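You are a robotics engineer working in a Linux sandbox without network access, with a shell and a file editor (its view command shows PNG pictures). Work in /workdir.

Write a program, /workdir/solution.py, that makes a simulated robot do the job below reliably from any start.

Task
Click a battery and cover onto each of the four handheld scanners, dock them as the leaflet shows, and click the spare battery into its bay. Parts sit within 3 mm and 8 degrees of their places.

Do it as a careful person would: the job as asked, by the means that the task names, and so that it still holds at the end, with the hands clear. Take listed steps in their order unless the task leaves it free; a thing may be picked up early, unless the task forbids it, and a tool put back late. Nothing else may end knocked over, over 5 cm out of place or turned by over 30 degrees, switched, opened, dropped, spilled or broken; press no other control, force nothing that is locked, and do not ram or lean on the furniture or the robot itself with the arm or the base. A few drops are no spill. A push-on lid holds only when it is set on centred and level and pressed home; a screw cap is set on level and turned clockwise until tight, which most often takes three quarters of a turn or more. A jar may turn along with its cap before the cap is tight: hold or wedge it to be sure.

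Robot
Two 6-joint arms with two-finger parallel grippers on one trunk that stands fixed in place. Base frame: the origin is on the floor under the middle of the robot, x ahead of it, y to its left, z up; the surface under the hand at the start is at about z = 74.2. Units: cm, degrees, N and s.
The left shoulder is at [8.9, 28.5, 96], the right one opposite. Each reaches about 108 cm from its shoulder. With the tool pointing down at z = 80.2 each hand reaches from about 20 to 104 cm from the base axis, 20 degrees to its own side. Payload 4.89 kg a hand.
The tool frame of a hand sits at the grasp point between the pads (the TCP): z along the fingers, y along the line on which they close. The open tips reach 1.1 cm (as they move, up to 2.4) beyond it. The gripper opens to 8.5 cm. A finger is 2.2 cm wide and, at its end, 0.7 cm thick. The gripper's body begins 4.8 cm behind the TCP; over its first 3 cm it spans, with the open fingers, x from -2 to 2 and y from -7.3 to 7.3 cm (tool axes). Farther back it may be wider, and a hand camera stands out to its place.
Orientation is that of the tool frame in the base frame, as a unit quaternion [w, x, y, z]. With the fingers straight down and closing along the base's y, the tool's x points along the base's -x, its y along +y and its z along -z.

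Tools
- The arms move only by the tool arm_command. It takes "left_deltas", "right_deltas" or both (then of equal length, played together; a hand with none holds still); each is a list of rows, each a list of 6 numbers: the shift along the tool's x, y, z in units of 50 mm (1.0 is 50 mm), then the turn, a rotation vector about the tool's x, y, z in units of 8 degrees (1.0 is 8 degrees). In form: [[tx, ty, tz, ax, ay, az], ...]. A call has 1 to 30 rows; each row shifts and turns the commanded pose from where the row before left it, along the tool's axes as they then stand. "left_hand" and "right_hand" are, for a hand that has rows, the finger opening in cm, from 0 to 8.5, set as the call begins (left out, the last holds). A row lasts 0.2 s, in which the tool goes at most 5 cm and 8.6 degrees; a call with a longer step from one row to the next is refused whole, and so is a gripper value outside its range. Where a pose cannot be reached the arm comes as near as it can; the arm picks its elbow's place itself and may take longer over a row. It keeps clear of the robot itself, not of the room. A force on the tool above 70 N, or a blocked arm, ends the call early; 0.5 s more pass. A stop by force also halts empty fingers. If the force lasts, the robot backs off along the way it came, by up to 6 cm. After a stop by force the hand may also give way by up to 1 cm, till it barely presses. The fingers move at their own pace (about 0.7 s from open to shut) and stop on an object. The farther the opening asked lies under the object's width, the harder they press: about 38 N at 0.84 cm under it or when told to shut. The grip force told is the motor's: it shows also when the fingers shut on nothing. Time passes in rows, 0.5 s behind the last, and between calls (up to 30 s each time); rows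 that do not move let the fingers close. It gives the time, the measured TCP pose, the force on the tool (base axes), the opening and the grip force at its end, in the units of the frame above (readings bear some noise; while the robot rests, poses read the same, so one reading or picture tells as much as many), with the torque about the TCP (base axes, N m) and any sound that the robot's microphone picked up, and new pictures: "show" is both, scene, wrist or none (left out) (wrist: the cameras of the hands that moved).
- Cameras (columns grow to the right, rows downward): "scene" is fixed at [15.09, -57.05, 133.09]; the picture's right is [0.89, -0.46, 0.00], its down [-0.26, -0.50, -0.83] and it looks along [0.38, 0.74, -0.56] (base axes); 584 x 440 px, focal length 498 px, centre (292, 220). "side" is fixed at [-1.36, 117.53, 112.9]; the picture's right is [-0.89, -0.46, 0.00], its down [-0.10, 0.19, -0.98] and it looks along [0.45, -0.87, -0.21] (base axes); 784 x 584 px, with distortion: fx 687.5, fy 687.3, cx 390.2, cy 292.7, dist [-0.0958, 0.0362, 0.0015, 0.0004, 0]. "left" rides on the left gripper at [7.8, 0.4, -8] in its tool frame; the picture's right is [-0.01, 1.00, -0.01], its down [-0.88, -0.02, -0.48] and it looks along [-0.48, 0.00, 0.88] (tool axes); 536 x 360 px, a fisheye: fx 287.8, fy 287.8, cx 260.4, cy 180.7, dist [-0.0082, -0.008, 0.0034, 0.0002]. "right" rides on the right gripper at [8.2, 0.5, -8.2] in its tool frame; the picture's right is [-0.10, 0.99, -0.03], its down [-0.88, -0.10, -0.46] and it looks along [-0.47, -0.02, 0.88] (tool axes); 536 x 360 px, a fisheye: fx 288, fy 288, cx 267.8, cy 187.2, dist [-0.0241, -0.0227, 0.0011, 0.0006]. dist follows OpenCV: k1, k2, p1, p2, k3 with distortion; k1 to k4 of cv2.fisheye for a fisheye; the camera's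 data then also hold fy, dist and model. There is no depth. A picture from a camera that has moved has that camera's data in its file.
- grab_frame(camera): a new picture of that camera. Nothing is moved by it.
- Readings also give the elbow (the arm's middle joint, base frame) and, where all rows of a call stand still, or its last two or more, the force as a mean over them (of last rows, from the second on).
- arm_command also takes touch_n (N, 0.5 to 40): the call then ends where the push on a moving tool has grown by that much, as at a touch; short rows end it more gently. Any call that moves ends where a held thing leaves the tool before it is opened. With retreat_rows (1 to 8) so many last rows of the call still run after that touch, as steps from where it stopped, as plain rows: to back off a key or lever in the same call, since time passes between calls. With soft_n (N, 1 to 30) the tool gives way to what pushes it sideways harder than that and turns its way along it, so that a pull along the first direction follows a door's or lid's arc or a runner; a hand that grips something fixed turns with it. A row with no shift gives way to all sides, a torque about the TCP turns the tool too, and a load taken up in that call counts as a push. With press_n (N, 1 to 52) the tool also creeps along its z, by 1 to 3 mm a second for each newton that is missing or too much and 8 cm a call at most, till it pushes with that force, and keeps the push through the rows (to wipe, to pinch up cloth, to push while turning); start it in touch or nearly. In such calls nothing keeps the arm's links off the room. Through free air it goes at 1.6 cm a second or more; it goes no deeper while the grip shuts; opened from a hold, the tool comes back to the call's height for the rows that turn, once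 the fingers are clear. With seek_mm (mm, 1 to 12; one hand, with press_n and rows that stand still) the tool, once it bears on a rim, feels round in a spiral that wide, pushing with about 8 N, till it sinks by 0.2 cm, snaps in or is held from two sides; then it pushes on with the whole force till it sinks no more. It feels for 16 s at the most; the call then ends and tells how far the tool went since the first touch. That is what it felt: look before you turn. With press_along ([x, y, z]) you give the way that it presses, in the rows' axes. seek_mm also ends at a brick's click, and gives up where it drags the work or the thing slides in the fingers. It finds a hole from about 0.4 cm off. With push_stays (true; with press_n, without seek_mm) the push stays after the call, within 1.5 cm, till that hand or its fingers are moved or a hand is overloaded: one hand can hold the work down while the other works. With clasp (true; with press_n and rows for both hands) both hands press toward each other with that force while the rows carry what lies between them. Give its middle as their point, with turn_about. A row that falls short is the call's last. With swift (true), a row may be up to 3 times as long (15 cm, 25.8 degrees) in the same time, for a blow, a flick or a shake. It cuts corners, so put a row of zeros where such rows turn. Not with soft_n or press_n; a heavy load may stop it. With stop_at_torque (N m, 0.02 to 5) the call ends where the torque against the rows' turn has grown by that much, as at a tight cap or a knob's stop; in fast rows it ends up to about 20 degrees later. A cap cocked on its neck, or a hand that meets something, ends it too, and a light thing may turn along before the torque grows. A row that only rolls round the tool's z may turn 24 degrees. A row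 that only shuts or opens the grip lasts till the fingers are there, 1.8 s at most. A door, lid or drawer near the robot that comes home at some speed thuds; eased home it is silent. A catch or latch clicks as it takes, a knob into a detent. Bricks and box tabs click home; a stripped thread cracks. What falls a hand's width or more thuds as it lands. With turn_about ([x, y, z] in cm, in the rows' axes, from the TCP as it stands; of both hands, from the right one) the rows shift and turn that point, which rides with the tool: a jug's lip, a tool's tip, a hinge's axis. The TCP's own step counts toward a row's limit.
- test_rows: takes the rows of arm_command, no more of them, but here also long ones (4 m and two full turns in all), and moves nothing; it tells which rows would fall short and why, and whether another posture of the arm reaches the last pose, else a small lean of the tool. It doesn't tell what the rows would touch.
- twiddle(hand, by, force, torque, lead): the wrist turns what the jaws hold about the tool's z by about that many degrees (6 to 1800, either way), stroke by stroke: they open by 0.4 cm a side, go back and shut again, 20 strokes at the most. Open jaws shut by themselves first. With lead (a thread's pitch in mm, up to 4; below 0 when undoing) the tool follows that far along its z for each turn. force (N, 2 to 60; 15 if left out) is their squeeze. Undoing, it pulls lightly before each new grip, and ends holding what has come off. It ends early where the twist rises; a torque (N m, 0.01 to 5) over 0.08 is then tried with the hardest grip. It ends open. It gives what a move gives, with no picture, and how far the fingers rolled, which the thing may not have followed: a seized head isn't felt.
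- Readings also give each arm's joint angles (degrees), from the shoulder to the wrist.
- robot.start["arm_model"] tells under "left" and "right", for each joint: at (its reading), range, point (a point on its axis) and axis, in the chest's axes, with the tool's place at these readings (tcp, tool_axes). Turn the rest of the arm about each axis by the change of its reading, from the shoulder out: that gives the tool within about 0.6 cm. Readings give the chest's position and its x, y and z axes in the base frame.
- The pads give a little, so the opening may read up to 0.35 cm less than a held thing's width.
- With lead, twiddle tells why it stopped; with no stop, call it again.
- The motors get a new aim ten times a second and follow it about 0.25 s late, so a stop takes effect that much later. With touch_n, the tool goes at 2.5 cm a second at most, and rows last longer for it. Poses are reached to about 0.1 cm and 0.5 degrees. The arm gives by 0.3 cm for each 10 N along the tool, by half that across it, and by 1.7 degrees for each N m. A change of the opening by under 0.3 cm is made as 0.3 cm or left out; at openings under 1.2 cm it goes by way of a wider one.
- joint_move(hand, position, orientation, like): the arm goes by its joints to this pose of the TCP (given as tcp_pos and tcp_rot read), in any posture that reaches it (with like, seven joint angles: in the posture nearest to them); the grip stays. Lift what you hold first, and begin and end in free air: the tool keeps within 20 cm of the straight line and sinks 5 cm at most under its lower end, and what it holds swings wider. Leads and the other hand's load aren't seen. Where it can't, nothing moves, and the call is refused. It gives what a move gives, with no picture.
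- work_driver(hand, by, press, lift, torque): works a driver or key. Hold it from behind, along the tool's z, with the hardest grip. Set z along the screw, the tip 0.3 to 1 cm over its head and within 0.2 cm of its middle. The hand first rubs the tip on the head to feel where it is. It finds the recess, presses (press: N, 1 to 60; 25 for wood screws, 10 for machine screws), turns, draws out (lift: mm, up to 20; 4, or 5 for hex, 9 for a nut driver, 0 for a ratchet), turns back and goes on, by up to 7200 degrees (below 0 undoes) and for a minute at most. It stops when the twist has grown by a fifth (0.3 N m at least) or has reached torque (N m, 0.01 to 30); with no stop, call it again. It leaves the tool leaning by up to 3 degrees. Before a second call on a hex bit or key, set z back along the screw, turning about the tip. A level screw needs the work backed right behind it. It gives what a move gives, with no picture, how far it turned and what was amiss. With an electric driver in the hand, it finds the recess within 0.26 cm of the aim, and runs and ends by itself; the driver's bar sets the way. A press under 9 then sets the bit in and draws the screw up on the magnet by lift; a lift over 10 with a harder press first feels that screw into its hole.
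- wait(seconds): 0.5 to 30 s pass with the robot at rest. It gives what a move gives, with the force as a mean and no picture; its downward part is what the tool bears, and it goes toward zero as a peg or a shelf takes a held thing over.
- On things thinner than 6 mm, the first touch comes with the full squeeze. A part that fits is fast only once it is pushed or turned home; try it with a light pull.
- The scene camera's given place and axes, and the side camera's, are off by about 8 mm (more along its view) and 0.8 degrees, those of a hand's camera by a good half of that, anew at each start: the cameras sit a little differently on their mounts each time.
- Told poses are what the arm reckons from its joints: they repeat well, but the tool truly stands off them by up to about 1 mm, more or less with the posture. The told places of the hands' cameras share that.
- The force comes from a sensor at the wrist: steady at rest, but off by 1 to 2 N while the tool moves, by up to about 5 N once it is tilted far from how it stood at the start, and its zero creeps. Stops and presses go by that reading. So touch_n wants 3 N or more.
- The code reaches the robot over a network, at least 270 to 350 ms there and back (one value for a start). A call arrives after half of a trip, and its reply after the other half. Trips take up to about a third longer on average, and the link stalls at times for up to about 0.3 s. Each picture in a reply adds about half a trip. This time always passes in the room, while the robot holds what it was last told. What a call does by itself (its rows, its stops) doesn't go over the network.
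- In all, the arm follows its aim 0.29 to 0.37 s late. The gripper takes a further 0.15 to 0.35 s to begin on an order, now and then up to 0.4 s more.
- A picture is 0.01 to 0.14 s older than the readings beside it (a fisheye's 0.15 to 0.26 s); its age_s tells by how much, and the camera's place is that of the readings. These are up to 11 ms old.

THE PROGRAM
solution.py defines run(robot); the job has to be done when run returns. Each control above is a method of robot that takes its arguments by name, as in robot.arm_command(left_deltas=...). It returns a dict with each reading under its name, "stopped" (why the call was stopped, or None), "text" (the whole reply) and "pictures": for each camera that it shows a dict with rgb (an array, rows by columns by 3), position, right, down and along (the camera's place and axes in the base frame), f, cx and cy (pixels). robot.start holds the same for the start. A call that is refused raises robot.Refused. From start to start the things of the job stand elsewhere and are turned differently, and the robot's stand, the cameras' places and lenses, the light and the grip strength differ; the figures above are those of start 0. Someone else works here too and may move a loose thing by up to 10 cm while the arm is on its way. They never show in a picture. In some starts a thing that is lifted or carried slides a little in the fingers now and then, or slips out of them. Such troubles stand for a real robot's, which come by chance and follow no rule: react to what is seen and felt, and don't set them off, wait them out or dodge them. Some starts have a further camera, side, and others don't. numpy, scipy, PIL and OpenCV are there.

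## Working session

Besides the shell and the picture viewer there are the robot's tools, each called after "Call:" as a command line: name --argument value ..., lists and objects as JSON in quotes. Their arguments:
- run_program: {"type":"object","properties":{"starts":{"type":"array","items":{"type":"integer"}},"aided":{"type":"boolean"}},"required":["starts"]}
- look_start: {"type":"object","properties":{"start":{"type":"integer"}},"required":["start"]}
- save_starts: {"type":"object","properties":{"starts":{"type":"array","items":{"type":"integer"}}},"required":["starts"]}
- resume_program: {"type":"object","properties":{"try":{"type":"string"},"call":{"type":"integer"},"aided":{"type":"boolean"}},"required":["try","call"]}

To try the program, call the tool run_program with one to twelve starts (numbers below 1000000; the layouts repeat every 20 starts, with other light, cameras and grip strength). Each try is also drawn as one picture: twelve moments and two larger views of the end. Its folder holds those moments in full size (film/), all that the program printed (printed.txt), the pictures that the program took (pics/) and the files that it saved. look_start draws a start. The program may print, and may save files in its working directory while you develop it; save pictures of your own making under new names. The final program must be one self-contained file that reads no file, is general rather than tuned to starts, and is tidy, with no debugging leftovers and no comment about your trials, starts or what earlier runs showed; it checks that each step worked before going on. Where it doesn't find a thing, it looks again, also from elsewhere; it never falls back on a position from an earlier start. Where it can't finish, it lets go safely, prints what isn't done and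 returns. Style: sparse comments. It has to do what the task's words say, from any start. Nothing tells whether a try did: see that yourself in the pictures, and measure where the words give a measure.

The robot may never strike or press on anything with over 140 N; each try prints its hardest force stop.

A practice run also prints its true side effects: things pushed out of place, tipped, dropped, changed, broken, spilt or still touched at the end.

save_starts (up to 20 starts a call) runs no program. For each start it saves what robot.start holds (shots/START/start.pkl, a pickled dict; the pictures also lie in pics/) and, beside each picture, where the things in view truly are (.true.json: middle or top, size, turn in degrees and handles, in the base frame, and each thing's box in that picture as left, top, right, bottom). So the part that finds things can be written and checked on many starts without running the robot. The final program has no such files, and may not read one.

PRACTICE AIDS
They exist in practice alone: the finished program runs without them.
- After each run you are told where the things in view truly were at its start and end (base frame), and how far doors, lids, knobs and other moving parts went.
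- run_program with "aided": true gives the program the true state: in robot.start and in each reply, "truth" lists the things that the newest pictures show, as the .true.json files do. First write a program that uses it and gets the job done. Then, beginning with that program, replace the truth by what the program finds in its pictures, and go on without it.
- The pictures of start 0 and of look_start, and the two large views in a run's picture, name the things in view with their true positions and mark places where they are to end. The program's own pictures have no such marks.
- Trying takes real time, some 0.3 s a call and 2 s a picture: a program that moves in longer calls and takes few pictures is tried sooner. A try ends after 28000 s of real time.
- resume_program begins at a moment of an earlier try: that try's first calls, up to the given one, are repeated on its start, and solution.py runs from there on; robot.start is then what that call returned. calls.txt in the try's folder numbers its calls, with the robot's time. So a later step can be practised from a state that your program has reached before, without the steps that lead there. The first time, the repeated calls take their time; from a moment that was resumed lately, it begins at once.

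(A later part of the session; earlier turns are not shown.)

```bash
cd /workdir/dev && cat src/4_arm.py
```

```text
# ---------------------------------------------------------------- the arms

STILL = [[0.0] * 6] * 3
FLOOR = 5.2  # a hand that stays this far over the bench clears all that lies on it


class Grip:
    """A way to hold a thing: the tool's pose in the thing's frame, and the fingers' play before they shut."""

    def __init__(self, tool, width, play, cost=0.0):
        self.tool, self.width, self.play, self.cost = tool, width, play, cost
        self.opening = min(width + play, 8.5)
        self.free = (1, 2, 3, 0, 5) if abs(tool[0, 1]) > 0.7 else (0, 2, 4, 1, 5)
        self.by_end = tool[1, 2] < -0.8 and tool[1, 3] > 4
        tips = apply(tool, [(x, 0, tip_depth(width)) for x in (-1.1, 1.1)])
        self.from_top = tool[2, 2] < -0.8 and tips[:, 2].min() > 0.1


def top_grips(shape, shifts=(0,), leans=(0, 12, -12, 28, -28), depths=((0.35, 0, 0),)):
    """Grips across the width or the length; a depth is the tips' height, their lead and a cost."""
    yaws = (90, -90) if shape is SCANNER else (90, -90, 0, 180)
    for yaw, shift, lean, (height, lead, cost), play in itertools.product(yaws, shifts, leans, depths, (1.8, 0.9)):
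        width, slant = shape.size[0 if yaw % 180 else 1], 1.1 * np.sin(np.radians(lean))
        if shape is BATTERY and yaw % 180 == 0:
            height = max(height, 0.6)  # the bay's corner walls stand under the fingertips
        tips = frame(0, shift, height + abs(slant), yaw) @ DOWN @ frame(lead * slant, pitch=lean)
        cost += 0.3 * abs(shift) + 0.7 * (play < 1) + 1.5 * (yaw % 180 == 0)
        yield Grip(tips @ frame(z=-tip_depth(width)), width, play, cost)


def all_grips(shape):
    """Grips from every side, for a thing that lies any way up."""
    shifts, most = ((0, -2.2, 1.6, -4.5), 45) if shape is SCANNER else ((0,), 90)
    depths = ((0.35, 1, 0), (0.35, 0, 1.5), (0.7, 0.5, 3), (0.35, -1, 6))[:3 if shape is SCANNER else 4]
    for grip in top_grips(shape, shifts, range(-most, most + 1, 15), depths):
        yield grip
        yield Grip(shape.flipped(pitch=180) @ grip.tool, grip.width, grip.play, grip.cost)


def lean_cost(tool):
    return (np.degrees(np.arccos(np.clip(-tool[2, 2], -1, 1))) / 10) ** 2


GRIPS = {BATTERY: [*top_grips(BATTERY)], COVER: [*top_grips(COVER)], SCANNER: [*top_grips(SCANNER, (0, -2.2, 1.6))]}
END_GRIPS = [Grip(frame(0, 5.8, 0.93, roll=90) @ frame(yaw=-90, pitch=-lean) @ frame(z=-0.4, yaw=yaw), 5.6, 1.0,
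                  abs(lean - 12) / 12 + yaw / 60) for yaw in (0, 180) for lean in (12, 0, 26, -14)]
PRODS = [Grip(frame(0, 7.35, 1.88 + max(-lean, 0) / 60, roll=90) @ frame(yaw=-90, pitch=-lean)
              @ frame(-1.1, 0, 1 - tip_depth(0), yaw), 0, 0, abs(lean - 12) / 12 + yaw / 60)
         for yaw in (0, 180) for lean in (12, 0, 26, -14)]


@functools.lru_cache(maxsize=500)
def outline(opening, shape=None, grip=None):
    """Balls (x, y, z, radius) in the tool frame that make up a gripper, its camera and what it holds."""
    tip, inner = tip_depth(opening), opening / 2
    balls = [(x, s * (inner + t * (0.7 + 0.5 * h)), tip - h, 0) for s, t, h, x in itertools.product(
        (-1, 1), (0, 1), (0, 0.9, 1.6, 2.4, 3.2, 4), (-1.1, -0.4, 0.4, 1.1))]
    span = max(4.4, inner + 1.2)
    balls += [(0, y, z, 2) for y in np.linspace(-span, span, 7) for z in (-6.4, -8.5)]
    balls += [(0, 0, z, 4.2) for z in (-11, -15, -18.5)] + [(8.3, 0, -8.5, 2.8), (5, 0, -11, 2)]
    balls += [(-4.7, y, z, 1) for y in (-1, 1) for z in (-9, -11.5, -14)]
    for centre, half in shape.blocks if shape else ():
        points = centre + half * list(itertools.product((-1, 0, 1), np.linspace(-1, 1, 7), (-1, 1)))
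        balls += [(*p, 0) for p in apply(inv(grip.tool), points)]
    return np.array(balls)


@functools.lru_cache(maxsize=500)
def compatible(grip, other):
    """Whether two hands can hold the same thing by these grips."""
    points, radii = outline(8)[:, :3], outline(8)[:, 3]
    return (cdist(apply(grip.tool, points), apply(other.tool, points)) - radii - radii[:, None]).min() > 0.8


def underside(poses, balls):
    """The height of an outline's lowest point at each pose, with some room to spare under its bulky parts."""
    return (poses[..., 2, :3] @ balls[:, :3].T - 1.4 * balls[:, 3]).min(-1) + poses[..., 2, 3]


LEANS = np.array([DOWN @ frame(pitch=lean) for lean in range(-32, 62)])


def laying(shape, grip):
    """The cost of putting a held thing down, and the tool's pose for it over a spot at the origin.

    It is cheapest to leave it the right way up; on its side it is half way there.
    """
    poses = LEANS @ inv(grip.tool) @ shape.middle
    low = np.minimum(underside(LEANS, outline(grip.width, shape, grip)), underside(LEANS, outline(grip.width)) - 0.15)
    upright = poses[:, 2, 2]
    axis = np.where(abs(upright) > 0.5, 2, abs(poses[:, 2, :2]).argmax(1))
    fall = np.maximum(poses[:, 2, 3] - low - shape.size[axis] / 2, 0)
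    sideways = 25 + 8 * axis + 60 * fall + 100 * abs(upright) + NEVER * (shape.kind is SCANNER)
    costs = np.where(axis == 2, 50 * (upright < 0) + 8 * fall, sideways)
    k = np.argmin(costs)
    return costs[k], frame(*-poses[k, :2, 3], -low[k]) @ LEANS[k]


class Space:
    """What a hand has to keep clear of."""

    def __init__(self, scene, *without, extra=(), balls=None, floor=-1.0):
        self.ground, self.floor, self.balls = scene.ground, scene.bench + floor, balls
        placed = scene.placed(*without, *(t for t in scene.things if t.held)) + list(extra)
        self.solids = Solids(placed + self.ground.fixtures) if self.ground else None

    def clearance(self, balls):
        """The least clearance of each set of balls."""
        points, radii = balls[..., :3].reshape(-1, 3), balls[..., 3].ravel()
        gap = points[:, 2] - self.floor - 1.5 * (radii > 0)
        if self.ground:
            gap = np.minimum(gap, np.minimum(self.solids.distance(points), self.ground.distance(points)))
        if self.balls is not None:
            gap = np.minimum(gap, (cdist(points, self.balls[:, :3]) - self.balls[:, 3]).min(1))
        return (gap - radii).reshape(balls.shape[:-1]).min(-1)


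class Hand:
    """One arm: where it reaches, how it moves, and what it holds."""

    def __init__(self, robot, name):
        self.robot, self.name, self.side = robot, name, 1 if name == "left" else -1
        self.base = np.add(robot.start["chest position"], robot.start["arm_model"][name]["point"][0])
        self.park = frame(42, 55 * self.side, 108) @ DOWN
        self.mount_error = np.zeros(6)
        self.load = self.grip = None
        self.clicked, self.fumbles = False, 0
        self.read(robot.start)
        self.camera = inv(self.pose) @ camera_pose(robot.start["pictures"][name])

    def read(self, reply):
        w, x, y, z = reply[self.name + "_tcp_rot"]
        self.pose = frame(*reply[self.name + "_tcp_pos"])
        self.pose[:3, :3] = Rotation.from_quat([x, y, z, w]).as_matrix()
        self.opening = reply[self.name + "_opening"]
        self.force = np.array(reply.get(self.name + "_mean force", reply[self.name + "_wrist_force"]))
        self.listen(reply)
        if self.load:
            self.load.pose = self.pose @ inv(self.grip.tool)

    def listen(self, reply):
        """A part snaps as it latches, and pops if it comes loose again."""
        sounds = str(reply.get("heard"))
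        if "snap" in sounds or "pop" in sounds:
            self.clicked = sounds.rfind("snap") > sounds.rfind("pop")

    def hold(self, thing, grip):
        self.load, self.grip, thing.held = thing, grip, True
        thing.pose = self.pose @ inv(grip.tool)

    def forget_load(self):
        self.load.held, self.fumbles = False, 0
        self.load = self.grip = None

    def wrist(self, position, axis):
        """The wrist's three joints behind a tool, the tool's x at zero roll, and the normal of the arm's plane."""
        last = position - 24.2 * axis
        dx, dy, _ = np.moveaxis(last - self.base, -1, 0)
        azimuth = np.arctan2(dy, dx) + self.side * np.arcsin(np.minimum(13.4 / np.hypot(dx, dy), 1))
        normal = np.stack([np.sin(azimuth), -np.cos(azimuth), 0 * azimuth], -1)
        link = unit(np.cross(normal, axis))
        return np.stack([last - 10 * link - 12.7 * self.side * normal, last - 10 * link, last], -2), -link, normal

    def roll(self, poses):
        rest = self.wrist(poses[..., :3, 3], poses[..., :3, 2])[1]
        return np.arctan2(-(rest * poses[..., :3, 1]).sum(-1), (rest * poses[..., :3, 0]).sum(-1))

    def leeway(self, poses):
        """How far (about cm) poses lie within the arm's reach; below zero they lie outside."""
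        joints, _, normal = self.wrist(poses[..., :3, 3], poses[..., :3, 2])
        stretch = norm(joints[..., 0, :] - self.base, axis=-1)
        folded = -self.side * (normal * poses[..., :3, 2]).sum(-1)  # toward the forearm
        turn = np.degrees(abs(self.roll(poses)))
        return np.min([81.3 - stretch, stretch - 24, (174 - turn) / 6, (0.95 + folded) * 30, (0.77 - folded) * 40], 0)

    def balls(self, poses, local):
        """The balls of an outline and of the wrist, at each of the poses."""
        points = np.einsum("pij,nj->pni", poses[:, :3, :3], local[:, :3]) + poses[:, None, :3, 3]
        points = np.concatenate([points, self.wrist(poses[:, :3, 3], poses[:, :3, 2])[0]], 1)
        return np.dstack([points, np.broadcast_to(np.r_[local[:, 3], 6.5, 6.5, 6.5], points.shape[:2])])

    def outline(self, opening=None):
        return outline(max(self.opening, opening or 0), self.load and self.load.shape, self.grip)

    def line(self, a, b, step):
        """Poses from a (left out) to b, at most `step` cm apart, that keep the last joint within its range."""
        first, last = self.roll(a), self.roll(b)
        turn = np.degrees(abs(last - first) + norm(a[:3, 2] - b[:3, 2]))
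        count = int(max(apart(a, b) / step, turn / 7.5)) + 1
        while True:
            t = np.linspace(0, 1, count + 1)[:, None]
            poses = np.tile(np.eye(4), (count + 1, 1, 1))
            position, axis = a[:3, 3] * (1 - t) + b[:3, 3] * t, unit(a[:3, 2] * (1 - t) + b[:3, 2] * t)
            rest, roll = self.wrist(position, axis)[1], first * (1 - t) + last * t
            x = rest * np.cos(roll) + np.cross(axis, rest) * np.sin(roll)
            poses[:, :3] = np.stack([x, np.cross(axis, x), axis, position], -1)
            cosines = ((poses[1:, :3, :3] * poses[:-1, :3, :3]).sum((1, 2)) - 1) / 2
            if cosines.min() > np.cos(np.radians(8.3)) or count > 200:
                return list(poses[1:])
            count += 1 + count // 8

    def raised(self, pose, z):
        pose = frame(z=max(z - pose[2, 3], 0)) @ pose
        inward = frame(*0.6 * unit((self.base - pose[:3, 3]) * (1, 1, 0)))
        for _ in range(30):
            if self.leeway(pose) < 0.8:
                pose = inward @ pose
        return pose

    def climbs(self, pose, heights):
        """The corners of a way up to each of the heights; they bend inward where the reach ends."""
        tops = [self.raised(pose, z) for z in heights]
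        return [[top] if top[0, 3] == pose[0, 3] else tops[:k + 1] for k, top in enumerate(tops)]

    def route(self, goal, space, opening=None):
        """The corners of the shortest of a few plain ways to a pose that keeps clear of everything."""
        start, local = self.pose, self.outline(opening)
        heights = space.floor + np.array([12, 20, 29])
        exits = [[]] + self.climbs(start, heights) + [[start @ frame(z=-10)]]
        entries = [[]] + [climb[::-1] for climb in self.climbs(goal, heights)]
        entries += [[frame(10 * np.cos(a), 10 * np.sin(a), 1) @ goal] for a in np.arange(8) * np.pi / 4]
        home = [frame(48, 25 * self.side, heights[-1] + 2) @ DOWN]
        ways = [[start, *a, *via, *b, goal] for via in ([], home) for a in exits for b in entries]
        ends = space.clearance(self.balls(np.array([start, goal]), local)) - 0.15
        best = (-1.2, None)
        for way in sorted(ways, key=lambda w: sum(apart(a, b) + 2 for a, b in zip(w, w[1:]))):
            poses = np.array([p for a, b in zip(way, way[1:]) for p in self.line(a, b, 2.0)])
            if self.leeway(poses).min() < min(self.leeway(start), 0.0):
                continue
            gone = norm(poses[:, None, :3, 3] - [start[:3, 3], goal[:3, 3]], axis=-1)
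            wanted = np.minimum((ends + 0.1 * gone).min(1), 1.6)
            spare = (space.clearance(self.balls(poses, local)) - wanted).min()
            if spare >= 0:
                return way[1:]
            best = max(best, (spare, way[1:]), key=lambda b: b[0])
        if best[1] is None:
            raise Trouble(f"the {self.name} hand finds no clear way")
        return best[1]

    def send(self, rows, contact=False, **how):
        """Play rows; tells whether an expected contact ended them. Any other stop is a Trouble."""
        for k in range(0, len(rows), 30):
            try:
                reply = self.robot.arm_command(**{self.name + "_deltas": rows[k:k + 30]}, **how)
            except self.robot.Refused as refusal:
                raise Trouble(str(refusal))
            self.read(reply)
            if self.load and self.opening < self.grip.width - 0.6:
                thing = self.load
                self.forget_load()
                thing.lost = thing.astray = True
                raise Trouble(f"the {thing.shape.name} slipped out of the {self.name} hand")
            if reply["stopped"]:
                if contact and ("as much as was asked" in reply["stopped"] or "passed its limit" in reply["stopped"]):
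                    return True
                raise Trouble(reply["stopped"])
        return False

    def move(self, *corners, opening=None, step=4.0, touch=None, press=None):
        """Go through poses in straight lines, halting briefly at each."""
        if self.leeway(corners[-1]) < min(self.leeway(self.pose), 0.0):
            raise Trouble(f"out of the {self.name} arm's reach")
        poses = [self.pose]
        for corner in corners:
            poses += self.line(poses[-1], corner, step) + [corner]
        rows = [[*map(float, np.r_[(inv(a) @ b)[:3, 3] / 5, turn_between(a, b) / 8])] for a, b in zip(poses, poses[1:])]
        how = {self.name + "_hand": opening, "touch_n": touch, "press_n": press}
        return self.send(rows, bool(touch), **{key: float(value) for key, value in how.items() if value is not None})

    def fingers(self, opening):
        self.send(STILL, **{self.name + "_hand": float(opening)})

    def nudge(self, shift):
        return self.send([[*map(float, shift @ self.pose[:3, :3] / 15), 0.0, 0.0, 0.0]] * 3 + STILL, contact=True)

    def push(self, lowest):
        """From a touch, press down ever harder until a click, giving way to side forces; then ease off."""
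        rest, aim = self.force, self.pose[:3, 3].copy()
        for _ in range(9):
            felt = self.force - rest
            more = min(13, 61 - norm(felt))
            if self.clicked or more < 3 or self.pose[2, 3] < lowest:
                break
            shift = np.r_[0.024 * felt[:2], -0.036 * more]
            aim += shift
            if self.nudge(shift):
                return
        self.nudge(self.pose[:3, 3] - aim)

    def look(self):
        reply = self.robot.grab_frame(camera=self.name)
        picture = reply["pictures"][self.name]
        self.listen(reply)
        self.pose = camera_pose(picture) @ inv(self.camera)
        if self.load:
            self.load.pose = self.pose @ inv(self.grip.tool)
        return View(picture, self, self.pose, self.opening)
```

```bash
cd /workdir/dev && head -c 29000 src/5_job.py
```

```text
# ---------------------------------------------------------------- the job

STANDOFF = 6.0
HOVER = 3.8
FLIPS = (frame(), frame(yaw=180))
FITTED = {SCANNER: LOADED, LOADED: COVERED, DOCK: STOCKED}
TAKES = {SCANNER: BATTERY, LOADED: COVER, DOCK: BATTERY}
SETBACKS = (Trouble, ValueError, IndexError)  # the last two arise where a picture shows nothing of use


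def bay(target):
    return target.pose @ (SPARE_BAY if target.shape is DOCK else SCANNER_BAY)


def handing(grip, dockings, pocket=None):
    """The cheapest of the other hand's dockings that can follow on a grip, if possible into this pocket."""
    return cheapest((cost + NEVER * (not compatible(grip, end_grip)) + 100 * (pocket not in (None, k)), k, end_grip)
                    for cost, k, end_grip in dockings)


def vantage(point, distance, yaw, pitch, loaded=False):
    """The tool pose from which its camera sees a point past the fingers and what they hold."""
    off_axis = np.radians(8 if loaded else 22)
    behind = frame(distance * np.sin(off_axis) - 8, 0, 8 - distance * np.cos(off_axis))
    return frame(*point, yaw) @ DOWN @ frame(pitch=pitch) @ behind


class Job:
    def __init__(self, robot):
        self.hands = [Hand(robot, "left"), Hand(robot, "right")]
        self.middle = np.mean([hand.pose[1, 3] for hand in self.hands])
        self.scene = Scene()
        self.surveyed = False
        self.rounds = 0

    # getting about

    def other(self, hand):
        return self.hands[hand is self.hands[0]]

    def remoteness(self, point):
        """How far a point lies beyond easy reach."""
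        return max(min(norm(point - hand.base) for hand in self.hands) - 72, 0)

    def airspace(self, hand):
        other = self.other(hand)
        balls = other.balls(other.pose[None], other.outline())[0]
        return Space(self.scene, extra=self.scene.haunts(), balls=balls, floor=FLOOR - 1.6)

    def travel(self, hand, goal, opening=None, alone=True):
        other = self.other(hand)
        if alone and apart(other.pose, other.park) > 2:
            self.travel(other, other.park, alone=False)
        hand.move(*hand.route(goal, self.airspace(hand), opening), opening=opening)

    def strain(self, hand, poses, local, space, margin=0.0):
        """The cost of working at some poses: it grows near the end of the reach and near other things."""
        poses = np.array(poses)
        leeway = hand.leeway(poses).min()
        if leeway < 0.7:
            return NEVER
        clearance = space.clearance(hand.balls(poses, local)).min() - margin
        return NEVER if clearance < -0.2 else max(0, 3 - leeway) + 8 * max(0, 0.7 - clearance)

    def back_off(self, hand):
        if self.airspace(hand).clearance(hand.balls(hand.pose[None], hand.outline()))[0] < 0.5:
            away = lifted(hand.pose, 5) if hand.load else hand.pose @ frame(z=-STANDOFF)
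            hand.move(hand.raised(away, 0))

    # looking

    def glance(self, point, distance, angles, hands=None):
        """A view of a point, from the first of the (turn, pitch) angles that a hand can take."""
        hands = hands or [hand for hand in self.hands if hand.load] or self.hands
        space = Space(self.scene, extra=self.scene.haunts(), floor=FLOOR - 1.6)
        for (turn, pitch), hand in itertools.product(angles, sorted(hands, key=lambda h: norm(point - h.base))):
            bearing = np.degrees(np.arctan2(*(point - hand.base)[1::-1])) + 12 * hand.side
            pose = vantage(point, distance, bearing + turn, pitch, hand.load)
            opening = None if hand.load else 8.5
            if self.strain(hand, [pose], hand.outline(opening), space, margin=1.5) < NEVER:
                self.travel(hand, pose, opening)
                return [hand.look()]
        return []

    def inspect(self, point, distance, turn=0):
        return self.glance(point, distance, [(turn + t, p) for p in (15, 0, -15) for t in (0, 70, -70, 140)])

    def circle(self, point, distance):
        """A view of a point from above, and slanting ones from three sides."""
        views = self.inspect(point, distance) or self.inspect(point, distance + 9)
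        for turn in (-120, 0, 120):
            angles = [(turn + t, -12) for t in (0, 30, -30)] + [(turn + t, 50) for t in (180, 150, 210)]
            views += self.glance(point, distance, angles) or self.glance(point, distance + 9, angles)
        return views

    def overview(self):
        """Pictures of the whole bench, each time from somewhere else."""
        x, spread = ((70, 0), (60, 7), (76, -6))[self.rounds % 3]
        self.rounds += 1
        views = []
        for hand in self.hands:
            for y in (35 + spread, 13 + spread):
                pose = vantage((x, self.middle + hand.side * y, self.scene.bench), 43.3, 90 * hand.side, 15)
                self.travel(hand, hand.raised(pose, 0))
                views.append(hand.look())
        return views

    def survey(self):
        """Find all the things, map the bench and calibrate the hands' cameras."""
        scene = self.scene = Scene()
        views, close = [], []
        while scene.lacks(SCANNER) or scene.lacks(BATTERY):
            if len(views) == 12:
                raise Trouble("four scanners and five batteries are not all in sight")
            views += self.overview()
            for shape in (SCANNER, BATTERY):
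                scene.discover(views[-4:], shape)
        for hand in self.hands[::-1]:
            for turn, pitch in ((0, 25), (-100, 0), (100, 0), (0, -15)):
                angles = [(turn * share, pitch - less) for share in (1, 0.7) for less in (0, 10, 20)]
                close += self.glance(scene.centre + (3, 8 * hand.side, 0), 29, angles, [hand])
        calibrate(views + close, scene)
        scene.discover(views + close, DOCK)
        calibrate(views + close, scene)
        if scene.lacks(DOCK) or not scene.confirm(scene.dock, close):
            raise Trouble("the dock is not in sight")
        for _ in range(3):
            scene.ground = Ground(views, scene)
            self.find_covers(views[-4:])
            if not scene.lacks(COVER):
                scene.ground, self.surveyed = Ground(views, scene), True
                return
            views += self.overview()
        raise Trouble("not all four covers are in sight")

    def find_covers(self, views):
        """Covers are as dark as tape, crate and shadows, so a doubtful one gets a closer look."""
        scene, tried = self.scene, []
        for merit, pose in scene.search(views, COVER):
            if not scene.lacks(COVER):
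                break
            if not scene.has_room(COVER, pose) or any(apart(pose, other) < 3 for other in tried):
                continue
            tried.append(pose)
            if merit < 0.75:
                found = scene.search(self.inspect(pose[:3, 3], 21), COVER, pose[:2, 3], 8)
                merit, pose = found[0] if found else (0, None)
            if merit > 0.5:
                scene.things.append(Thing(COVER, pose))

    def locate(self, thing, view):
        """Refit a thing that is about to be touched; tells how far it is from where it was thought to be."""
        before = thing.pose
        if not self.scene.confirm(thing, [view]) and not self.scene.find(thing, [view], 13):
            thing.lost = True
            raise Trouble(f"a {thing.shape.name} is no longer in its place")
        return apart(before, thing.pose) + norm(turn_between(before, thing.pose)) / 8

    def hunt(self, thing):
        """Look for a lost thing round its last place, then all over the bench."""
        scene, point, tried = self.scene, np.r_[thing.pose[:2, 3], self.scene.bench], []
        for turn, radius in ((0, 22), (80, 22), (-80, 22), (None, None)):
            views = self.inspect(point, 32 + abs(turn) / 12, turn) if radius else self.overview()
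            scene.review(views)
            if not thing.astray and scene.find(thing, views, radius):
                return
            for lead in leads(views, scene, thing, radius)[:2] if thing is not scene.dock else ():
                if all(norm(lead - other) > 4 for other in tried):
                    tried.append(lead)
                    close = self.circle(lead, 18 + thing.shape.size[1] / 2)
                    scene.review(close)
                    if close and trace(close + views, scene, thing, lead):
                        return
        raise Trouble(f"a {thing.shape.name} is nowhere to be seen")

    def check_grip(self, hand, view):
        """See how the load really sits in the fingers."""
        thing, grip = hand.load, hand.grip
        placed = self.scene.blockers(thing, thing.shape, thing.pose)
        pose, support, _ = best_fit([view], thing.shape, thing.pose, grip.free, ((0.4, 4), (1.5, 20)), placed)
        if support < 0.55:
            raise Trouble(f"cannot make out how the {thing.shape.name} sits in the {hand.name} hand")
        hand.hold(thing, Grip(inv(pose) @ hand.pose, grip.width, grip.play))

    # weighing the ways to do a step

    def pick_cost(self, hand, thing, grip, space):
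        tool = thing.pose @ grip.tool
        poses = [tool, tool @ frame(z=-STANDOFF / 2), tool @ frame(z=-STANDOFF), lifted(tool, STANDOFF)]
        return (grip.cost + self.strain(hand, poses, outline(grip.opening), space) + 0.02 * apart(tool, hand.park)
                + 2 * sum(apart(tool, other) < 0.5 and norm(turn_between(tool, other)) < 10 for other in thing.tried))

    def pick_costs(self, thing, extra=()):
        space = Space(self.scene, thing, extra=extra)
        return {(hand, grip): lean_cost(grip.tool) + self.pick_cost(hand, thing, grip, space)
                for hand, grip in itertools.product(self.hands, GRIPS[thing.shape.kind])}

    def seat_cost(self, hand, shape, grip, seat, space):
        tool = seat @ grip.tool
        return self.strain(hand, [tool, lifted(tool, HOVER + 0.7)], outline(grip.width + 1, shape, grip), space)

    def bay_cost(self, hand, shape, grip, target, space):
        return cheapest((self.seat_cost(hand, shape, grip, bay(target) @ flip, space), flip) for flip in FLIPS)

    def ghosts(self):
        """The scanners as they will stand in the dock."""
        return [(self.scene.dock.pose @ seat, COVERED.blocks) for seat in DOCKED]

    def pairings(self, kind, targets):
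        """For each target a part, with the hand and grip for it, such that the whole costs least."""
        parts, table = self.scene.all(kind), {}
        picks = {(part, late): self.pick_costs(part, self.ghosts() if late else ())
                 for part in parts for late in {target.shape is DOCK for target in targets}}
        for target in targets:
            late = target.shape is DOCK
            space = Space(self.scene, target, extra=self.ghosts() if late else ())
            seats = {(hand, grip): self.bay_cost(hand, kind, grip, target, space)[0]
                     for hand, grip in itertools.product(self.hands, GRIPS[kind])}
            for part in parts:
                cost, hand, grip = cheapest((picks[part, late][way] + seats[way], *way) for way in seats)
                cost = min(cost, NEVER) + 0.03 * apart(part.pose, target.pose) + 0.2 * late * self.remoteness(part.pose[:3, 3])
                awkward = target if min(seats.values()) >= NEVER else part
                table[part, target] = (cost, part, target, hand, grip, awkward)
        rows, columns = linear_sum_assignment([[table[part, target][0] for target in targets] for part in parts])
        return [table[parts[row], targets[column]] for row, column in zip(rows, columns)]

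    def dockings(self, hand, grips):
        """What it costs the hand to dock a scanner, as (cost, pocket, grip) for all free pockets."""
        scene = self.scene
        space, taken = Space(scene, scene.dock, *(t for t in scene.things if t.astray)), {t.pocket for t in scene.things}
        return [(grip.cost + self.seat_cost(hand, COVERED, grip, scene.dock.pose @ seat, space), k, grip)
                for grip in grips for k, seat in enumerate(DOCKED) if k not in taken]

    def meeting(self, giver, grip, end_grip):
        """The cost and the pose of a scanner in the air where one hand can pass it to the other."""
        taker, scene = self.other(giver), self.scene
        a, b = grip.tool[:3, 2], end_grip.tool[:3, 2]
        basis = np.eye(4)
        basis[:3, :3] = unit(a - b), np.cross(unit(a + b), unit(a - b)), unit(a + b)
        along = apply(inv(scene.ground.front), scene.dock.pose[:3, 3])[0]
        space, options = Space(scene, floor=FLOOR - 1.6), []
        held, empty = outline(grip.width, COVERED, grip), outline(8)
        for aside, depth, height, swing in itertools.product((0, -12, 12, -24, 24), (15, 10), (11.5, 16), (0, -20, 20)):
            point = apply(scene.ground.front, (along + aside, depth, height))
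            pose = frame(*point, swing - 90 * giver.side, roll=180) @ basis
            give, take = pose @ grip.tool, pose @ end_grip.tool
            cost = abs(aside) / 12 + (15 - depth) / 3 + (height - 11.5) / 2 + abs(swing) / 20
            cost += self.strain(giver, [give, give @ frame(z=-8)], held, space, margin=1.0)
            cost += self.strain(taker, [take, take @ frame(z=-8)], empty, space, margin=1.0)
            options.append((cost, pose))
            if cost < 0.5:
                break
        return cheapest(options)

    # the steps

    def close_on(self, hand, thing, grip):
        """From the standoff, slide the open fingers round a thing and shut them; returns the grip they got."""
        tool = thing.pose @ grip.tool
        standoff = tool @ frame(z=-STANDOFF)
        thing.tried.append(tool)
        hand.move(standoff)
        short = hand.move(tool, step=0.25, touch=6) and apart(hand.pose, tool)
        if short < max(thing.shape.size[2] - 1.05, 0.6 * thing.astray):
            hand.fingers(0)
            if abs(hand.opening - grip.width) < 0.4:
                thing.misses = 0
                return Grip(grip.tool @ frame(z=-short), grip.width, grip.play)
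            hand.fingers(grip.opening)
        hand.move(standoff)
        thing.lost = not thing.held
        thing.misses += 1
        thing.astray = thing.lost and (thing.astray or thing.misses > 1)
        raise Trouble(f"the {hand.name} hand missed the {thing.shape.name}")

    def pick(self, hand, thing, grip):
        if thing.misses > 2:
            return self.drag(thing)
        self.travel(hand, thing.pose @ grip.tool @ frame(z=-STANDOFF), grip.opening)
        if not thing.astray and self.locate(thing, hand.look()) > 1.2:
            return
        hand.hold(thing, self.close_on(hand, thing, grip))
        thing.pressed = thing.astray = False
        hand.move(lifted(hand.pose, STANDOFF), step=2.0)

    def let_go(self, hand, rise):
        opening = hand.grip.width + 1
        hand.forget_load()
        hand.fingers(min(opening, 8.5))
        hand.move(lifted(hand.pose, rise), step=2.0)

    def set_down(self, hand):
        """Lay the load on a free spot of the bench that both arms reach well, and no earlier try was made at."""
        scene, thing, grip = self.scene, hand.load, hand.grip
        ground, space = scene.ground, Space(scene)
        awkward, tool = laying(thing.shape, grip)
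        points = ground.grid[::3, ::3].reshape(-1, 3)
        points = points[ground.at(ground.room, points) > 4]
        points = points[space.solids.distance(points) > 3.5]
        reach = np.max([norm(points - h.base, axis=1) for h in self.hands], 0)
        rim = apply(tool @ inv(grip.tool), thing.shape.skin(2.5)[0])
        options = []
        for k, yaw in itertools.product(np.argsort(reach)[:500], range(0, 360, 30)):
            spot = frame(*points[k], yaw)
            around = apply(spot, rim)
            room = min(space.solids.distance(around).min(), ground.at(ground.room, around).min())
            if room > 1.5 and len(options) < 600:
                cost = self.seat_cost(hand, thing.shape, grip, spot @ tool @ inv(grip.tool), space)
                if cost < NEVER:
                    cost += 3 * sum(apart(spot, other) < 5 for other in thing.tried)
                    options.append((cost + 0.15 * max(reach[k], 78) + 2 * max(0, 4 - room), spot @ tool))
        if not options:
            raise Trouble(f"no free spot for the {thing.shape.name}")
        tool = cheapest(options)[1]
        self.travel(hand, lifted(tool, STANDOFF))
        if not hand.move(lifted(tool, 0.6), step=1.0, touch=6):
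            hand.move(lifted(tool, -1.5), step=0.1, touch=4)
        thing.lost = thing.astray = awkward > 2 or abs(hand.pose[2, 3] - tool[2, 3]) > 0.35
        self.let_go(hand, STANDOFF)
        thing.pose = frame(*thing.pose[:2, 3], scene.bench, heading(thing.pose))

    def retrieve(self, thing):
        """Pick up a thing that lies awkwardly, whichever way up, by the grip that gets it furthest."""
        space, shape, options = Space(self.scene, thing), thing.shape, []
        dockings = {hand: self.dockings(hand, END_GRIPS) if shape is COVERED else [] for hand in self.hands}
        body = Solids([(thing.pose, shape.blocks)])
        for grip in [*all_grips(shape.kind), *END_GRIPS * (shape is COVERED)]:
            tool, balls = thing.pose @ grip.tool, outline(grip.opening)
            if (tool[2, 2] > -0.45 or min(underside(tool, balls), underside(tool, outline(grip.width))) < self.scene.bench + 0.15
                    or (body.distance(apply(tool, balls[:, :3])) - balls[:, 3]).min() < 0.3):
                continue
            for hand in self.hands:
                onward = [laying(shape, grip)[0] + 4 * (shape is COVERED or not grip.from_top)]
                if shape is COVERED:
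                    onward += [handing(grip, dockings[self.other(hand)])[0]]
                    onward += [cost for cost, _, end_grip in dockings[hand] if end_grip is grip]
                options.append((min(onward) + 0.15 * lean_cost(tool) + self.pick_cost(hand, thing, grip, space), hand, grip))
        cost, hand, grip = cheapest(options + [(NEVER, None, None)])
        if cost >= NEVER:
            return self.drag(thing)
        self.pick(hand, thing, grip)

    def drag(self, thing):
        """Work a thing that no hand can grip toward open bench: a fingertip draws it by its top, or tips it flat."""
        scene, shape, space = self.scene, thing.shape, Space(self.scene, thing)
        skin, middle = apply(thing.pose, shape.skin(1.2)[0]), apply(thing.pose, shape.middle[:3, 3])
        top = middle + 10 * UP * (1 - Solids([(thing.pose, shape.blocks)]).entries(middle + 10 * UP, middle[None]).min())
        on_edge, contact = abs(thing.pose[2, 2]) < 0.4, min(space.solids.distance(skin).min(), 0) - 0.2
        options = []
        for yaw, length in itertools.product(range(0, 360, 20), (3, 5, 8)):
            way = frame(yaw=yaw)[:3, 0]
            footprint = (skin + length * way) * (1, 1, 0) + (scene.bench + 0.8) * UP
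            room = np.minimum(space.solids.distance(footprint), scene.ground.at(scene.ground.room, footprint))
            rub = contact - min(space.solids.distance(skin + t * way).min() for t in range(length + 1))
            cost = (10 * np.mean(np.maximum(3 - room, 0) ** 2) + 30 * max(rub, 0) + 0.2 * abs(length - 5)
                    + on_edge * (6 * way @ thing.pose[:3, 2] + length) + 0.02 * self.remoteness(middle + length * way) ** 2)
            start = top - on_edge * ((((middle - skin) @ way).max() + 1.8) * way + 0.7 * UP)
            for hand, turn, lean in itertools.product(self.hands, range(0, 360, 90), (0, 20, -20, 40, -40)):
                tool = frame(*start, yaw + turn) @ DOWN @ frame(pitch=lean) @ frame(1.1 * np.sign(lean), 0, -tip_depth(0))
                end = frame(*(top - start + length * way)[:2]) @ tool
                effort = self.strain(hand, [lifted(tool, HOVER), tool, end], outline(0), space) + abs(lean) / 8
                again = sum(apart(end, other) < 2 for other in thing.tried)
                if effort < NEVER:
                    options.append((cost + effort + 5 * again + 0.02 * apart(tool, hand.park), hand, tool, end))
        thing.misses = 0
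        if not options:
            thing.lost = thing.astray = True
            raise Trouble(f"no hand gets at the {shape.name} as it lies")
        _, hand, tool, end = cheapest(options)
        self.travel(hand, lifted(tool, HOVER), 0.0)
        thing.lost = thing.astray = True
        thing.tried += [tool, end]
        if on_edge and not hand.move(tool, touch=4):
            hand.move(end, touch=10)
        elif not on_edge and hand.move(lifted(tool, -0.8), step=0.4, touch=4):
            hand.move(end @ inv(tool) @ hand.pose, step=0.5, press=6)
        hand.move(hand.raised(hand.pose, tool[2, 3] + HOVER), step=2.0)

    def fetch(self, kind, targets):
        """Pick up the part for one of the targets."""
        spare = [self.scene.dock] if kind is BATTERY and self.scene.dock not in targets else []
        cost, part, target, hand, grip, awkward = cheapest(
            pairing for pairing in self.pairings(kind, targets + spare) if pairing[2] in targets)
        if cost >= NEVER:
            return self.retrieve(awkward)
        self.pick(hand, part, grip)
        if hand.load:
            self.insert(hand, [target])

    def insert(self, hand, targets):
        """Click the part in the hand into the bay of one of the targets."""
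        scene, part = self.scene, hand.load
        cost, flip, target = cheapest((*self.bay_cost(hand, part.shape, hand.grip, t, Space(scene, t)), t)
                                      for t in targets)
        if cost >= NEVER or not hand.grip.from_top:
            return self.set_down(hand)
        self.travel(hand, lifted(bay(target) @ flip @ hand.grip.tool, HOVER))
        view, grip = hand.look(), hand.grip
        self.check_grip(hand, view)
        if self.locate(target, view) > 1.2 or apart(grip.tool, hand.grip.tool) > 1 or not hand.grip.from_top:
            return
        tool = bay(target) @ flip @ hand.grip.tool
        hand.clicked = False
        hand.move(lifted(tool, 1.9 if part.shape is COVER else 1.0), step=1.0, touch=6)
        if hand.move(lifted(tool, -0.6), step=0.3, touch=6) and hand.pose[2, 3] < tool[2, 3] + 0.6:
            hand.push(tool[2, 3] - 0.25)
        if not hand.clicked and abs(hand.pose[2, 3] - tool[2, 3] + 0.1) > 0.35:
            hand.move(lifted(tool, HOVER), step=1.0)
            target.lost = True
            raise Trouble(f"the {part.shape.name} does not go into its bay")
        self.let_go(hand, HOVER)
        part.pose = bay(target)
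        self.conclude(hand, part, target)

    def conclude(self, hand, part, target):
        """Book a part that has clicked, and see that it sits in its place."""
        if hand.clicked:
            self.scene.things.remove(part)
            target.shape = FITTED[target.shape]
        for scanner in self.scene.riders(target):
            scanner.upright, scanner.tried = False, []
        view = hand.look()
        self.locate(target, view)
        if not hand.clicked:
            self.locate(part, view)

    def press_home(self, part, target):
        """Press on a part that lies loose in its bay with shut fingers."""
        space, top = Space(self.scene, part, target), lifted(part.pose, part.shape.size[2])
        options = []
        for hand, yaw, lean in itertools.product(self.hands, range(0, 360, 45), (0, 15, -15)):
            tool = top @ frame(yaw=yaw) @ DOWN @ frame(pitch=lean) @ frame(z=-tip_depth(0))
            cost = self.strain(hand, [tool, lifted(tool, HOVER)], outline(0), space)
            options.append((cost + abs(lean) / 4 + 0.02 * apart(tool, hand.pose), hand, tool))
        cost, hand, tool = cheapest(options)
        part.pressed = True
        if cost >= NEVER:
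            return
        self.travel(hand, lifted(tool, HOVER), 0.0)
        hand.clicked = False
        if hand.move(lifted(tool, -0.6), step=0.4, touch=6):
            hand.push(tool[2, 3] - 0.5)
        hand.move(lifted(tool, HOVER + 2), step=2.0, opening=8.0)
        self.conclude(hand, part, target)

    def fetch_scanner(self, scanners):
        """Pick up the scanner that is hardest to get at once others stand in the dock, and pass it on."""
        dockings = {hand: self.dockings(self.other(hand), END_GRIPS) for hand in self.hands}
        free, table = sorted({k for _, k, _ in dockings[self.hands[0]]}), {}
        for scanner in scanners:
            picks = self.pick_costs(scanner)
            for k in free:
                cost, *way = cheapest((cost + handing(grip, dockings[hand], k)[0], hand, grip)
                                      for (hand, grip), cost in picks.items())
                table[scanner, k] = (min(cost, NEVER), scanner, k, *way)
        rows, columns = linear_sum_assignment([[table[scanner, k][0] for k in free] for scanner in scanners])
        plans = [table[scanners[row], free[column]] for row, column in zip(rows, columns)]

        def urgency(plan):
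            later = self.pick_costs(plan[1], self.ghosts())[plan[3], plan[4]]
            return later - self.pick_costs(plan[1])[plan[3], plan[4]] > 2

        cost, scanner, k, hand, grip = min(plans, key=lambda plan: (not urgency(plan), plan[0]))
        if cost >= NEVER:
            return self.retrieve(scanner)
        self.pick(hand, scanner, grip)
        if hand.load:
            self.pass_on(hand, k)

    def pass_on(self, giver, pocket=None):
        """The other hand takes the scanner by its top end, and docks it."""
        taker, scanner = self.other(giver), giver.load
        cost, pocket, end_grip = handing(giver.grip, self.dockings(taker, END_GRIPS), pocket)
        strain, pose = self.meeting(giver, giver.grip, end_grip)
        if cost + strain >= NEVER:
            return self.set_down(giver)
        self.travel(giver, pose @ giver.grip.tool)
        self.travel(taker, scanner.pose @ end_grip.tool @ frame(z=-8), 8.0, alone=False)
        self.check_grip(giver, giver.look())
        end_grip = self.close_on(taker, scanner, end_grip)
        giver.forget_load()
        taker.hold(scanner, end_grip)
        giver.fingers(8.0)
        giver.move(giver.pose @ frame(z=-8))
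        self.dock(taker, pocket)

    def dock(self, hand, pocket=None):
        scene, scanner = self.scene, hand.load
        cost, pocket = cheapest((cost + 100 * (k != pocket), k) for cost, k, _ in self.dockings(hand, [hand.grip]))
        if cost >= NEVER:
            return self.set_down(hand)
        self.travel(hand, lifted(scene.dock.pose @ DOCKED[pocket] @ hand.grip.tool, HOVER + 0.7))
        view, grip = hand.look(), hand.grip
        self.check_grip(hand, view)
        if self.locate(scene.dock, view) > 1.2 or norm(turn_between(grip.tool, hand.grip.tool)) > 4:
            return
        tool = scene.dock.pose @ DOCKED[pocket] @ frame(z=-0.05) @ hand.grip.tool
        hand.move(lifted(tool, 3.8), step=1.0)
        if not hand.move(lifted(tool, 0.4), step=0.5, touch=8):
            hand.move(lifted(tool, -0.6), step=0.1, touch=4)
        if hand.pose[2, 3] - tool[2, 3] > 0.7:
            hand.move(lifted(tool, HOVER + 0.7), step=1.0)
            raise Trouble("the scanner did not go down into its pocket")
        self.let_go(hand, HOVER + 0.7)
        scanner.pocket, scanner.tried = pocket, []
        scene.put(scene.dock, scene.dock.pose)

    def straighten(self, scanner):
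        """See that a docked scanner stands upright.

        Its battery may tip it against the pocket's back wall. Rocking it forward with a fingertip
        levers its foot up to that wall, where it has no room to lean.
        """
        scene = self.scene

        def at(prod, back, up):
            return scanner.pose @ frame(0, up, back) @ prod.tool

        space = Space(scene, scanner)
        cost, hand, prod = cheapest(
            (prod.cost + 0.02 * apart(scanner.pose, hand.pose)
             + self.strain(hand, [at(prod, 1.7, 2.5), at(prod, -1.5, 0)], outline(0), space), hand, prod)
            for hand in self.hands for prod in PRODS)
        if cost < NEVER:
            self.travel(hand, at(prod, -2, 2.5), 0.0)
        view = hand.look() if cost < NEVER else self.inspect(scanner.pose[:3, 3], 28)[0]
        self.locate(scene.dock, view)
        seat = scanner.pose
        pose, support, _ = fit([view], COVERED, seat, (2, 3, 0, 1, 5), (0.7, 6), scene.blockers(scanner, COVERED, seat))
        if support < 0.5:
            scanner.pocket, scanner.lost, scanner.astray = None, True, True
            raise Trouble("a scanner is not in its pocket")
        scanner.upright = turn_between(seat, pose)[0] < 1.0 or len(scanner.tried) > 2 or cost >= NEVER
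        if not scanner.upright:
            scanner.tried.append(at(prod, 0, 0))
            hand.move(at(prod, 1.7, 2.5))
            if not hand.move(at(prod, 1.7, 0), touch=5):
                hand.move(at(prod, -1.5, 0), step=0.2, touch=4)
                hand.move(at(prod, 0.5, 0), step=0.1)
```

```bash
cd /workdir/dev && tail -c +29001 src/5_job.py; cat t31.py t42.py off.py
```

```text
            hand.move(lifted(hand.pose, 2.5))

    def step(self):
        """Do the next thing; True when nothing is left."""
        scene = self.scene
        if not self.surveyed:
            return self.survey()
        for thing in scene.things:
            if thing.lost:
                return self.hunt(thing)
        hand = next((hand for hand in self.hands if hand.load), None)
        lying = [t for t in scene.all(SCANNER) if t.pocket is None]
        shape = next((s for s in (SCANNER, LOADED, COVERED) if any(t.shape is s for t in lying)), scene.dock.shape)
        targets = [t for t in lying + [scene.dock] if t.shape is shape]
        astray = [t for t in scene.things if t.astray]
        if hand and hand.fumbles < 2 and not astray:
            if hand.load.shape is TAKES.get(shape):
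                return self.insert(hand, targets)
            if hand.load.shape is shape is COVERED:
                return self.dock(hand) if hand.grip.by_end else self.pass_on(hand)
        if hand:
            return self.set_down(hand)
        for part, target in itertools.product(scene.all(TAKES.get(shape)), targets):
            if (apart(part.pose, bay(target)) < 0.4 and askew(part.pose, target.pose) < 6
                    and part.pose[2, 2] > 0.99 and not part.pressed):
                return self.press_home(part, target)
        if astray:
            return self.retrieve(max(astray, key=lambda t: t.pose[2, 3]))
        unchecked = [t for t in scene.all(SCANNER) if not t.upright]
        if unchecked and not lying:
            return self.straighten(min(unchecked, key=lambda t: t.pocket))
        if shape is COVERED:
            cost, spare, *_ = self.pairings(BATTERY, [scene.dock])[0]
            return self.retrieve(spare) if cost >= NEVER else self.fetch_scanner(targets)
        return shape is STOCKED or self.fetch(TAKES[shape], targets)

    def undone(self):
        """What is left to do, in words."""
        if not self.surveyed:
            return ["everything"]
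        scanners = self.scene.all(SCANNER)
        counts = {"batteries to fit": sum(t.shape is SCANNER for t in scanners),
                  "covers to fit": sum(t.shape is not COVERED for t in scanners),
                  "scanners to dock": sum(t.pocket is None for t in scanners),
                  "scanners to check in the dock": sum(not t.upright for t in scanners),
                  "spare battery to stow": int(self.scene.dock.shape is DOCK)}
        return [f"{count} {what}" for what, count in counts.items() if count]

    def work(self):
        """Take step after step until the job is done, or no longer gets on."""
        attempts = collections.Counter()
        while attempts[str(self.undone())] < 40:
            attempts[str(self.undone())] += 1
            try:
                if self.step():
                    return
            except SETBACKS as trouble:
                print(trouble)
                attempts[str(self.undone())] += 2
                for hand in self.hands:
                    hand.fumbles += bool(hand.load)
                    self.attempt(self.back_off, hand)

    def attempt(self, action, *arguments):
        try:
            action(*arguments)
        except SETBACKS as trouble:
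            print(trouble)

    def leave_below(self, hand):
        """Lower the load onto whatever is under it, and let go if that bears it."""
        if hand.move(lifted(hand.pose, self.scene.bench + 1 - hand.pose[2, 3]), touch=5):
            self.let_go(hand, STANDOFF)

    def withdraw(self):
        """Put down whatever is still held, and bring both hands clear."""
        for hand in self.hands:
            if hand.load:
                self.attempt(self.set_down, hand)
            if hand.load:
                self.attempt(self.leave_below, hand)
        for hand in self.hands:
            self.attempt(self.travel, hand, hand.park, None, False)


def run(robot):
    job = Job(robot)
    job.work()
    job.withdraw()
    print("not done: " + ", ".join(job.undone()) if job.undone() else "done")
from t26 import *
# run:first:close1,close2..  -> leads from first; review; trace
ims=[]
for a in sys.argv[1:]:
    r,f,ns=a.split(':'); v0,sc=loadv(r,int(f)); V=[loadv(r,int(n))[0] for n in ns.split(',')]; th=next(t for t in sc.things if t.lost)
    for t,s in zip(sc.things,v0.d.get('astray',[])): t.astray=s
    sc.review([v0]); L=leads([v0],sc,th,22); print(a,'drop',th.pose[:2,3],'leads',[l[:2].round(1).tolist() for l in L[:4]])
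    sc.review(V); pt=L[0]
    ims.append(ev(Traces(v0,sc,th,th.pose[:3,3],22,2))); ims.append(ev(Traces(V[0],sc,th,pt,8+th.shape.size[1]*.7,3)))
    C=tumble(V,sc,th,pt)
    for p in C[:2]+C[5:6]: print('    ',desc(th.shape,p))
    u=min((u for u in V[0].truth if NAMES.get(u['name']) is th.shape.kind),key=lambda u:norm(u['centre'][:2]-pt[:2])) if V[0].truth else dict(centre=0,yaw=0,tilt=0)
    t0=time.time(); ok=trace(V,sc,th,pt); print('  ',ok,th.pocket,desc(th.shape,th.pose),'truth',u['centre'],u['yaw'],u['tilt'],f'{time.time()-t0:.1f}s')
    for v in (V*4)[:4]:
        k=2.2 if th.shape.kind is not SCANNER else 0.8; im=draw(v,[],k,gain=1.5); box(im,v,th.shape,C[0],k,(0,0,255))
        if ok: box(im,v,th.shape,th.pose,k,(0,255,0))
        ims.append(around(v,im,(th.pose if ok else C[0])[:3,3],k))
montage(ims,6,'../tmp/m1.png',1,['']*len(ims))
from t26 import *
ims=[]
_r=refine
for a in sys.argv[1:]:
    r,n=a.split(':')
    m=next(m for l in open(f'../runs/{r}/log.txt') if (m:=re.match(rf'\s+TRACE v({n})-(\d+) at (\S+),(\S+)',l)))
    L=[loadv(r,n) for n in [*range(int(m[1]),int(m[2])+1),int(m[1])-1]]; V=[v for v,s in L]; sc=L[0][1]; th=next(t for t in sc.things if t.lost)
    for t,s in zip(sc.things,V[0].d.get('astray',[])): t.astray=s
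    pt=np.array([float(m[3]),float(m[4]),sc.bench+1])
    sc.review(V); ok=trace(V,sc,th,pt); sh=th.shape
    _,sup,f=refine(V,sh,th.pose,list(range(6)),np.array([1,1,1,.3,.3,.3]),sc.blockers(th,sh,th.pose),(2,))
    print(a,ok,desc(sh,th.pose),round(sup,2),round(sum(e.weight.sum() for e in f)),[(u['centre'],u['yaw'],u['tilt']) for u in V[0].truth if NAMES.get(u['name']) is sh.kind and norm(u['centre']-pt)<14])
    for v in (V*5)[:5]:
        k=1.6 if sh.kind is not SCANNER else 0.8; im=draw(v,[],k,gain=1.7)
        if ok: box(im,v,sh,th.pose,k,(0,255,0))
        ims.append(around(v,im,th.pose[:3,3] if ok else pt,k))
montage(ims,5,'../tmp/m1.png',1,['']*len(ims))
import sys,glob,pickle,json,re,types,time
sys.path.insert(0,'/workdir/dev')
src=''.join(open(f).read() for f in sorted(glob.glob('/workdir/dev/src/*.py')))
exec(compile(src,'/workdir/tmp/all.py','exec')); open('/workdir/tmp/all.py','w').write(src)
from montage import montage
np.set_printoptions(precision=2,suppress=True,linewidth=200)
NAMES={'charging dock':DOCK,'handheld scanner':SCANNER,'scanner battery':BATTERY,'battery cover':COVER}
class FakeHand:
    def __init__(s,n): s.name=n; s.mount_error=np.zeros(6); s.load=None
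def survey_set(s):
    d=sorted(glob.glob(f'/workdir/runs/0??_start{s}'))
    d=[x for x in d if glob.glob(x+'/r6.pkl')][0]
    H={'l':FakeHand('left'),'r':FakeHand('right')}; V={}; T=[]
    for h in 'lr':
        for i in range(7):
            p=pickle.load(open(f'{d}/{h}{i}.pkl','rb')); V[h+str(i)]=View(p,H[h],p['tcp'],p['opening'])
            for t in p['truth']:
                if t['name'] in NAMES and not any(np.hypot(*(np.array(t['centre'][:2])-o['centre'][:2]))<1 for o in T): T.append(t)
    bench=np.mean([t['centre'][2]-{DOCK:2.1,SCANNER:1.1,BATTERY:0.65,COVER:0.83}[NAMES[t['name']]] for t in T])
    return V,[(NAMES[t['name']],frame(*t['centre'][:2],bench,t['yaw'])) for t in T],bench,H
def yaw_err(a,b,shape):
    m=180 if shape.symmetric else 360
    return (heading(a)-heading(b)+m/2)%m-m/2
def draw(view,items,k=2,placed=(),gain=1.0):
    im=cv2.resize(np.clip(view.image[...,::-1]*gain,0,255).astype(np.uint8),None,fx=k,fy=k,interpolation=cv2.INTER_CUBIC)
    for shape,pose in items:
        e=Edges(view,shape,pose,view.solids(placed),0)
        if e.shown==0: continue
        o=e.offsets(2)
        for uv,d in zip(e.uv,o):
            c=(0,0,255) if not np.isfinite(d) else (0,255,0) if abs(d)<0.8+0.03*e.scale else (255,0,255)
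            cv2.circle(im,tuple(np.rint(((uv+0.5)*k-0.5)*16).astype(int)),16,c,-1,cv2.LINE_AA,4)
    return im
def loadv(run,n):
    d=pickle.load(open(glob.glob(f'/workdir/runs/{run}/v{n:03d}.pkl')[0],'rb'))
    h=FakeHand(d['hand']); h.mount_error=d['mount']
    v=View(d,h,d['tcp'],d['opening']); sc=Scene()
    for nm,pose,held,lost,pocket in d['things']:
        t=Thing(globals().get(nm) or {x.name:x for x in WANTED}[nm],pose); t.held,t.lost,t.pocket=held,lost,pocket; sc.things.append(t)
    g=glob.glob(f'/workdir/runs/{run}/ground.pkl')
    if g: sc.ground=Ground.__new__(Ground); sc.ground.__dict__.update(pickle.load(open(g[0],'rb')))
    if g:
        sc.bench,sc.calibrated=sc.ground.z,True
        if not hasattr(sc.ground,'plain') and not globals().get('NOPLAIN'):
            sc.ground.plain=None; pickle.dump(sc.ground.__dict__,open(g[0],'wb'))
            k=next(k for k in range(13,70) if any(t.held for t in loadv(run,k)[1].things))-1; v0,s0=loadv(run,k); ov=[loadv(run,i)[0] for i in range(1,5)]
            M={}
            for i in range(k,k+25):
                try: w=loadv(run,i)[0]; M[w.hand.name]=w.hand.mount_error
                except IndexError: break
            for w in ov: w.hand.mount_error=M.get(w.hand.name,np.zeros(6))
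            s0.ground=None; sc.ground=Ground(ov,s0); pickle.dump(sc.ground.__dict__,open(g[0],'wb'))
    v.truth=d['truth']; v.d=d
    return v,sc
def offjob(run,n):
    v,sc=loadv(run,n); st=pickle.load(open('/workdir/shots/0/start.pkl','rb'))
    j=Job(types.SimpleNamespace(start=st)); j.scene=sc; j.surveyed=True
    for t,a in zip(sc.things,v.d.get('astray',[])): t.astray=a
    for h in j.hands: h.pose=h.park.copy()
    h=j.hands[v.d['hand']=='right']; h.pose,h.opening=v.tool,v.opening
    return j,h,v
```

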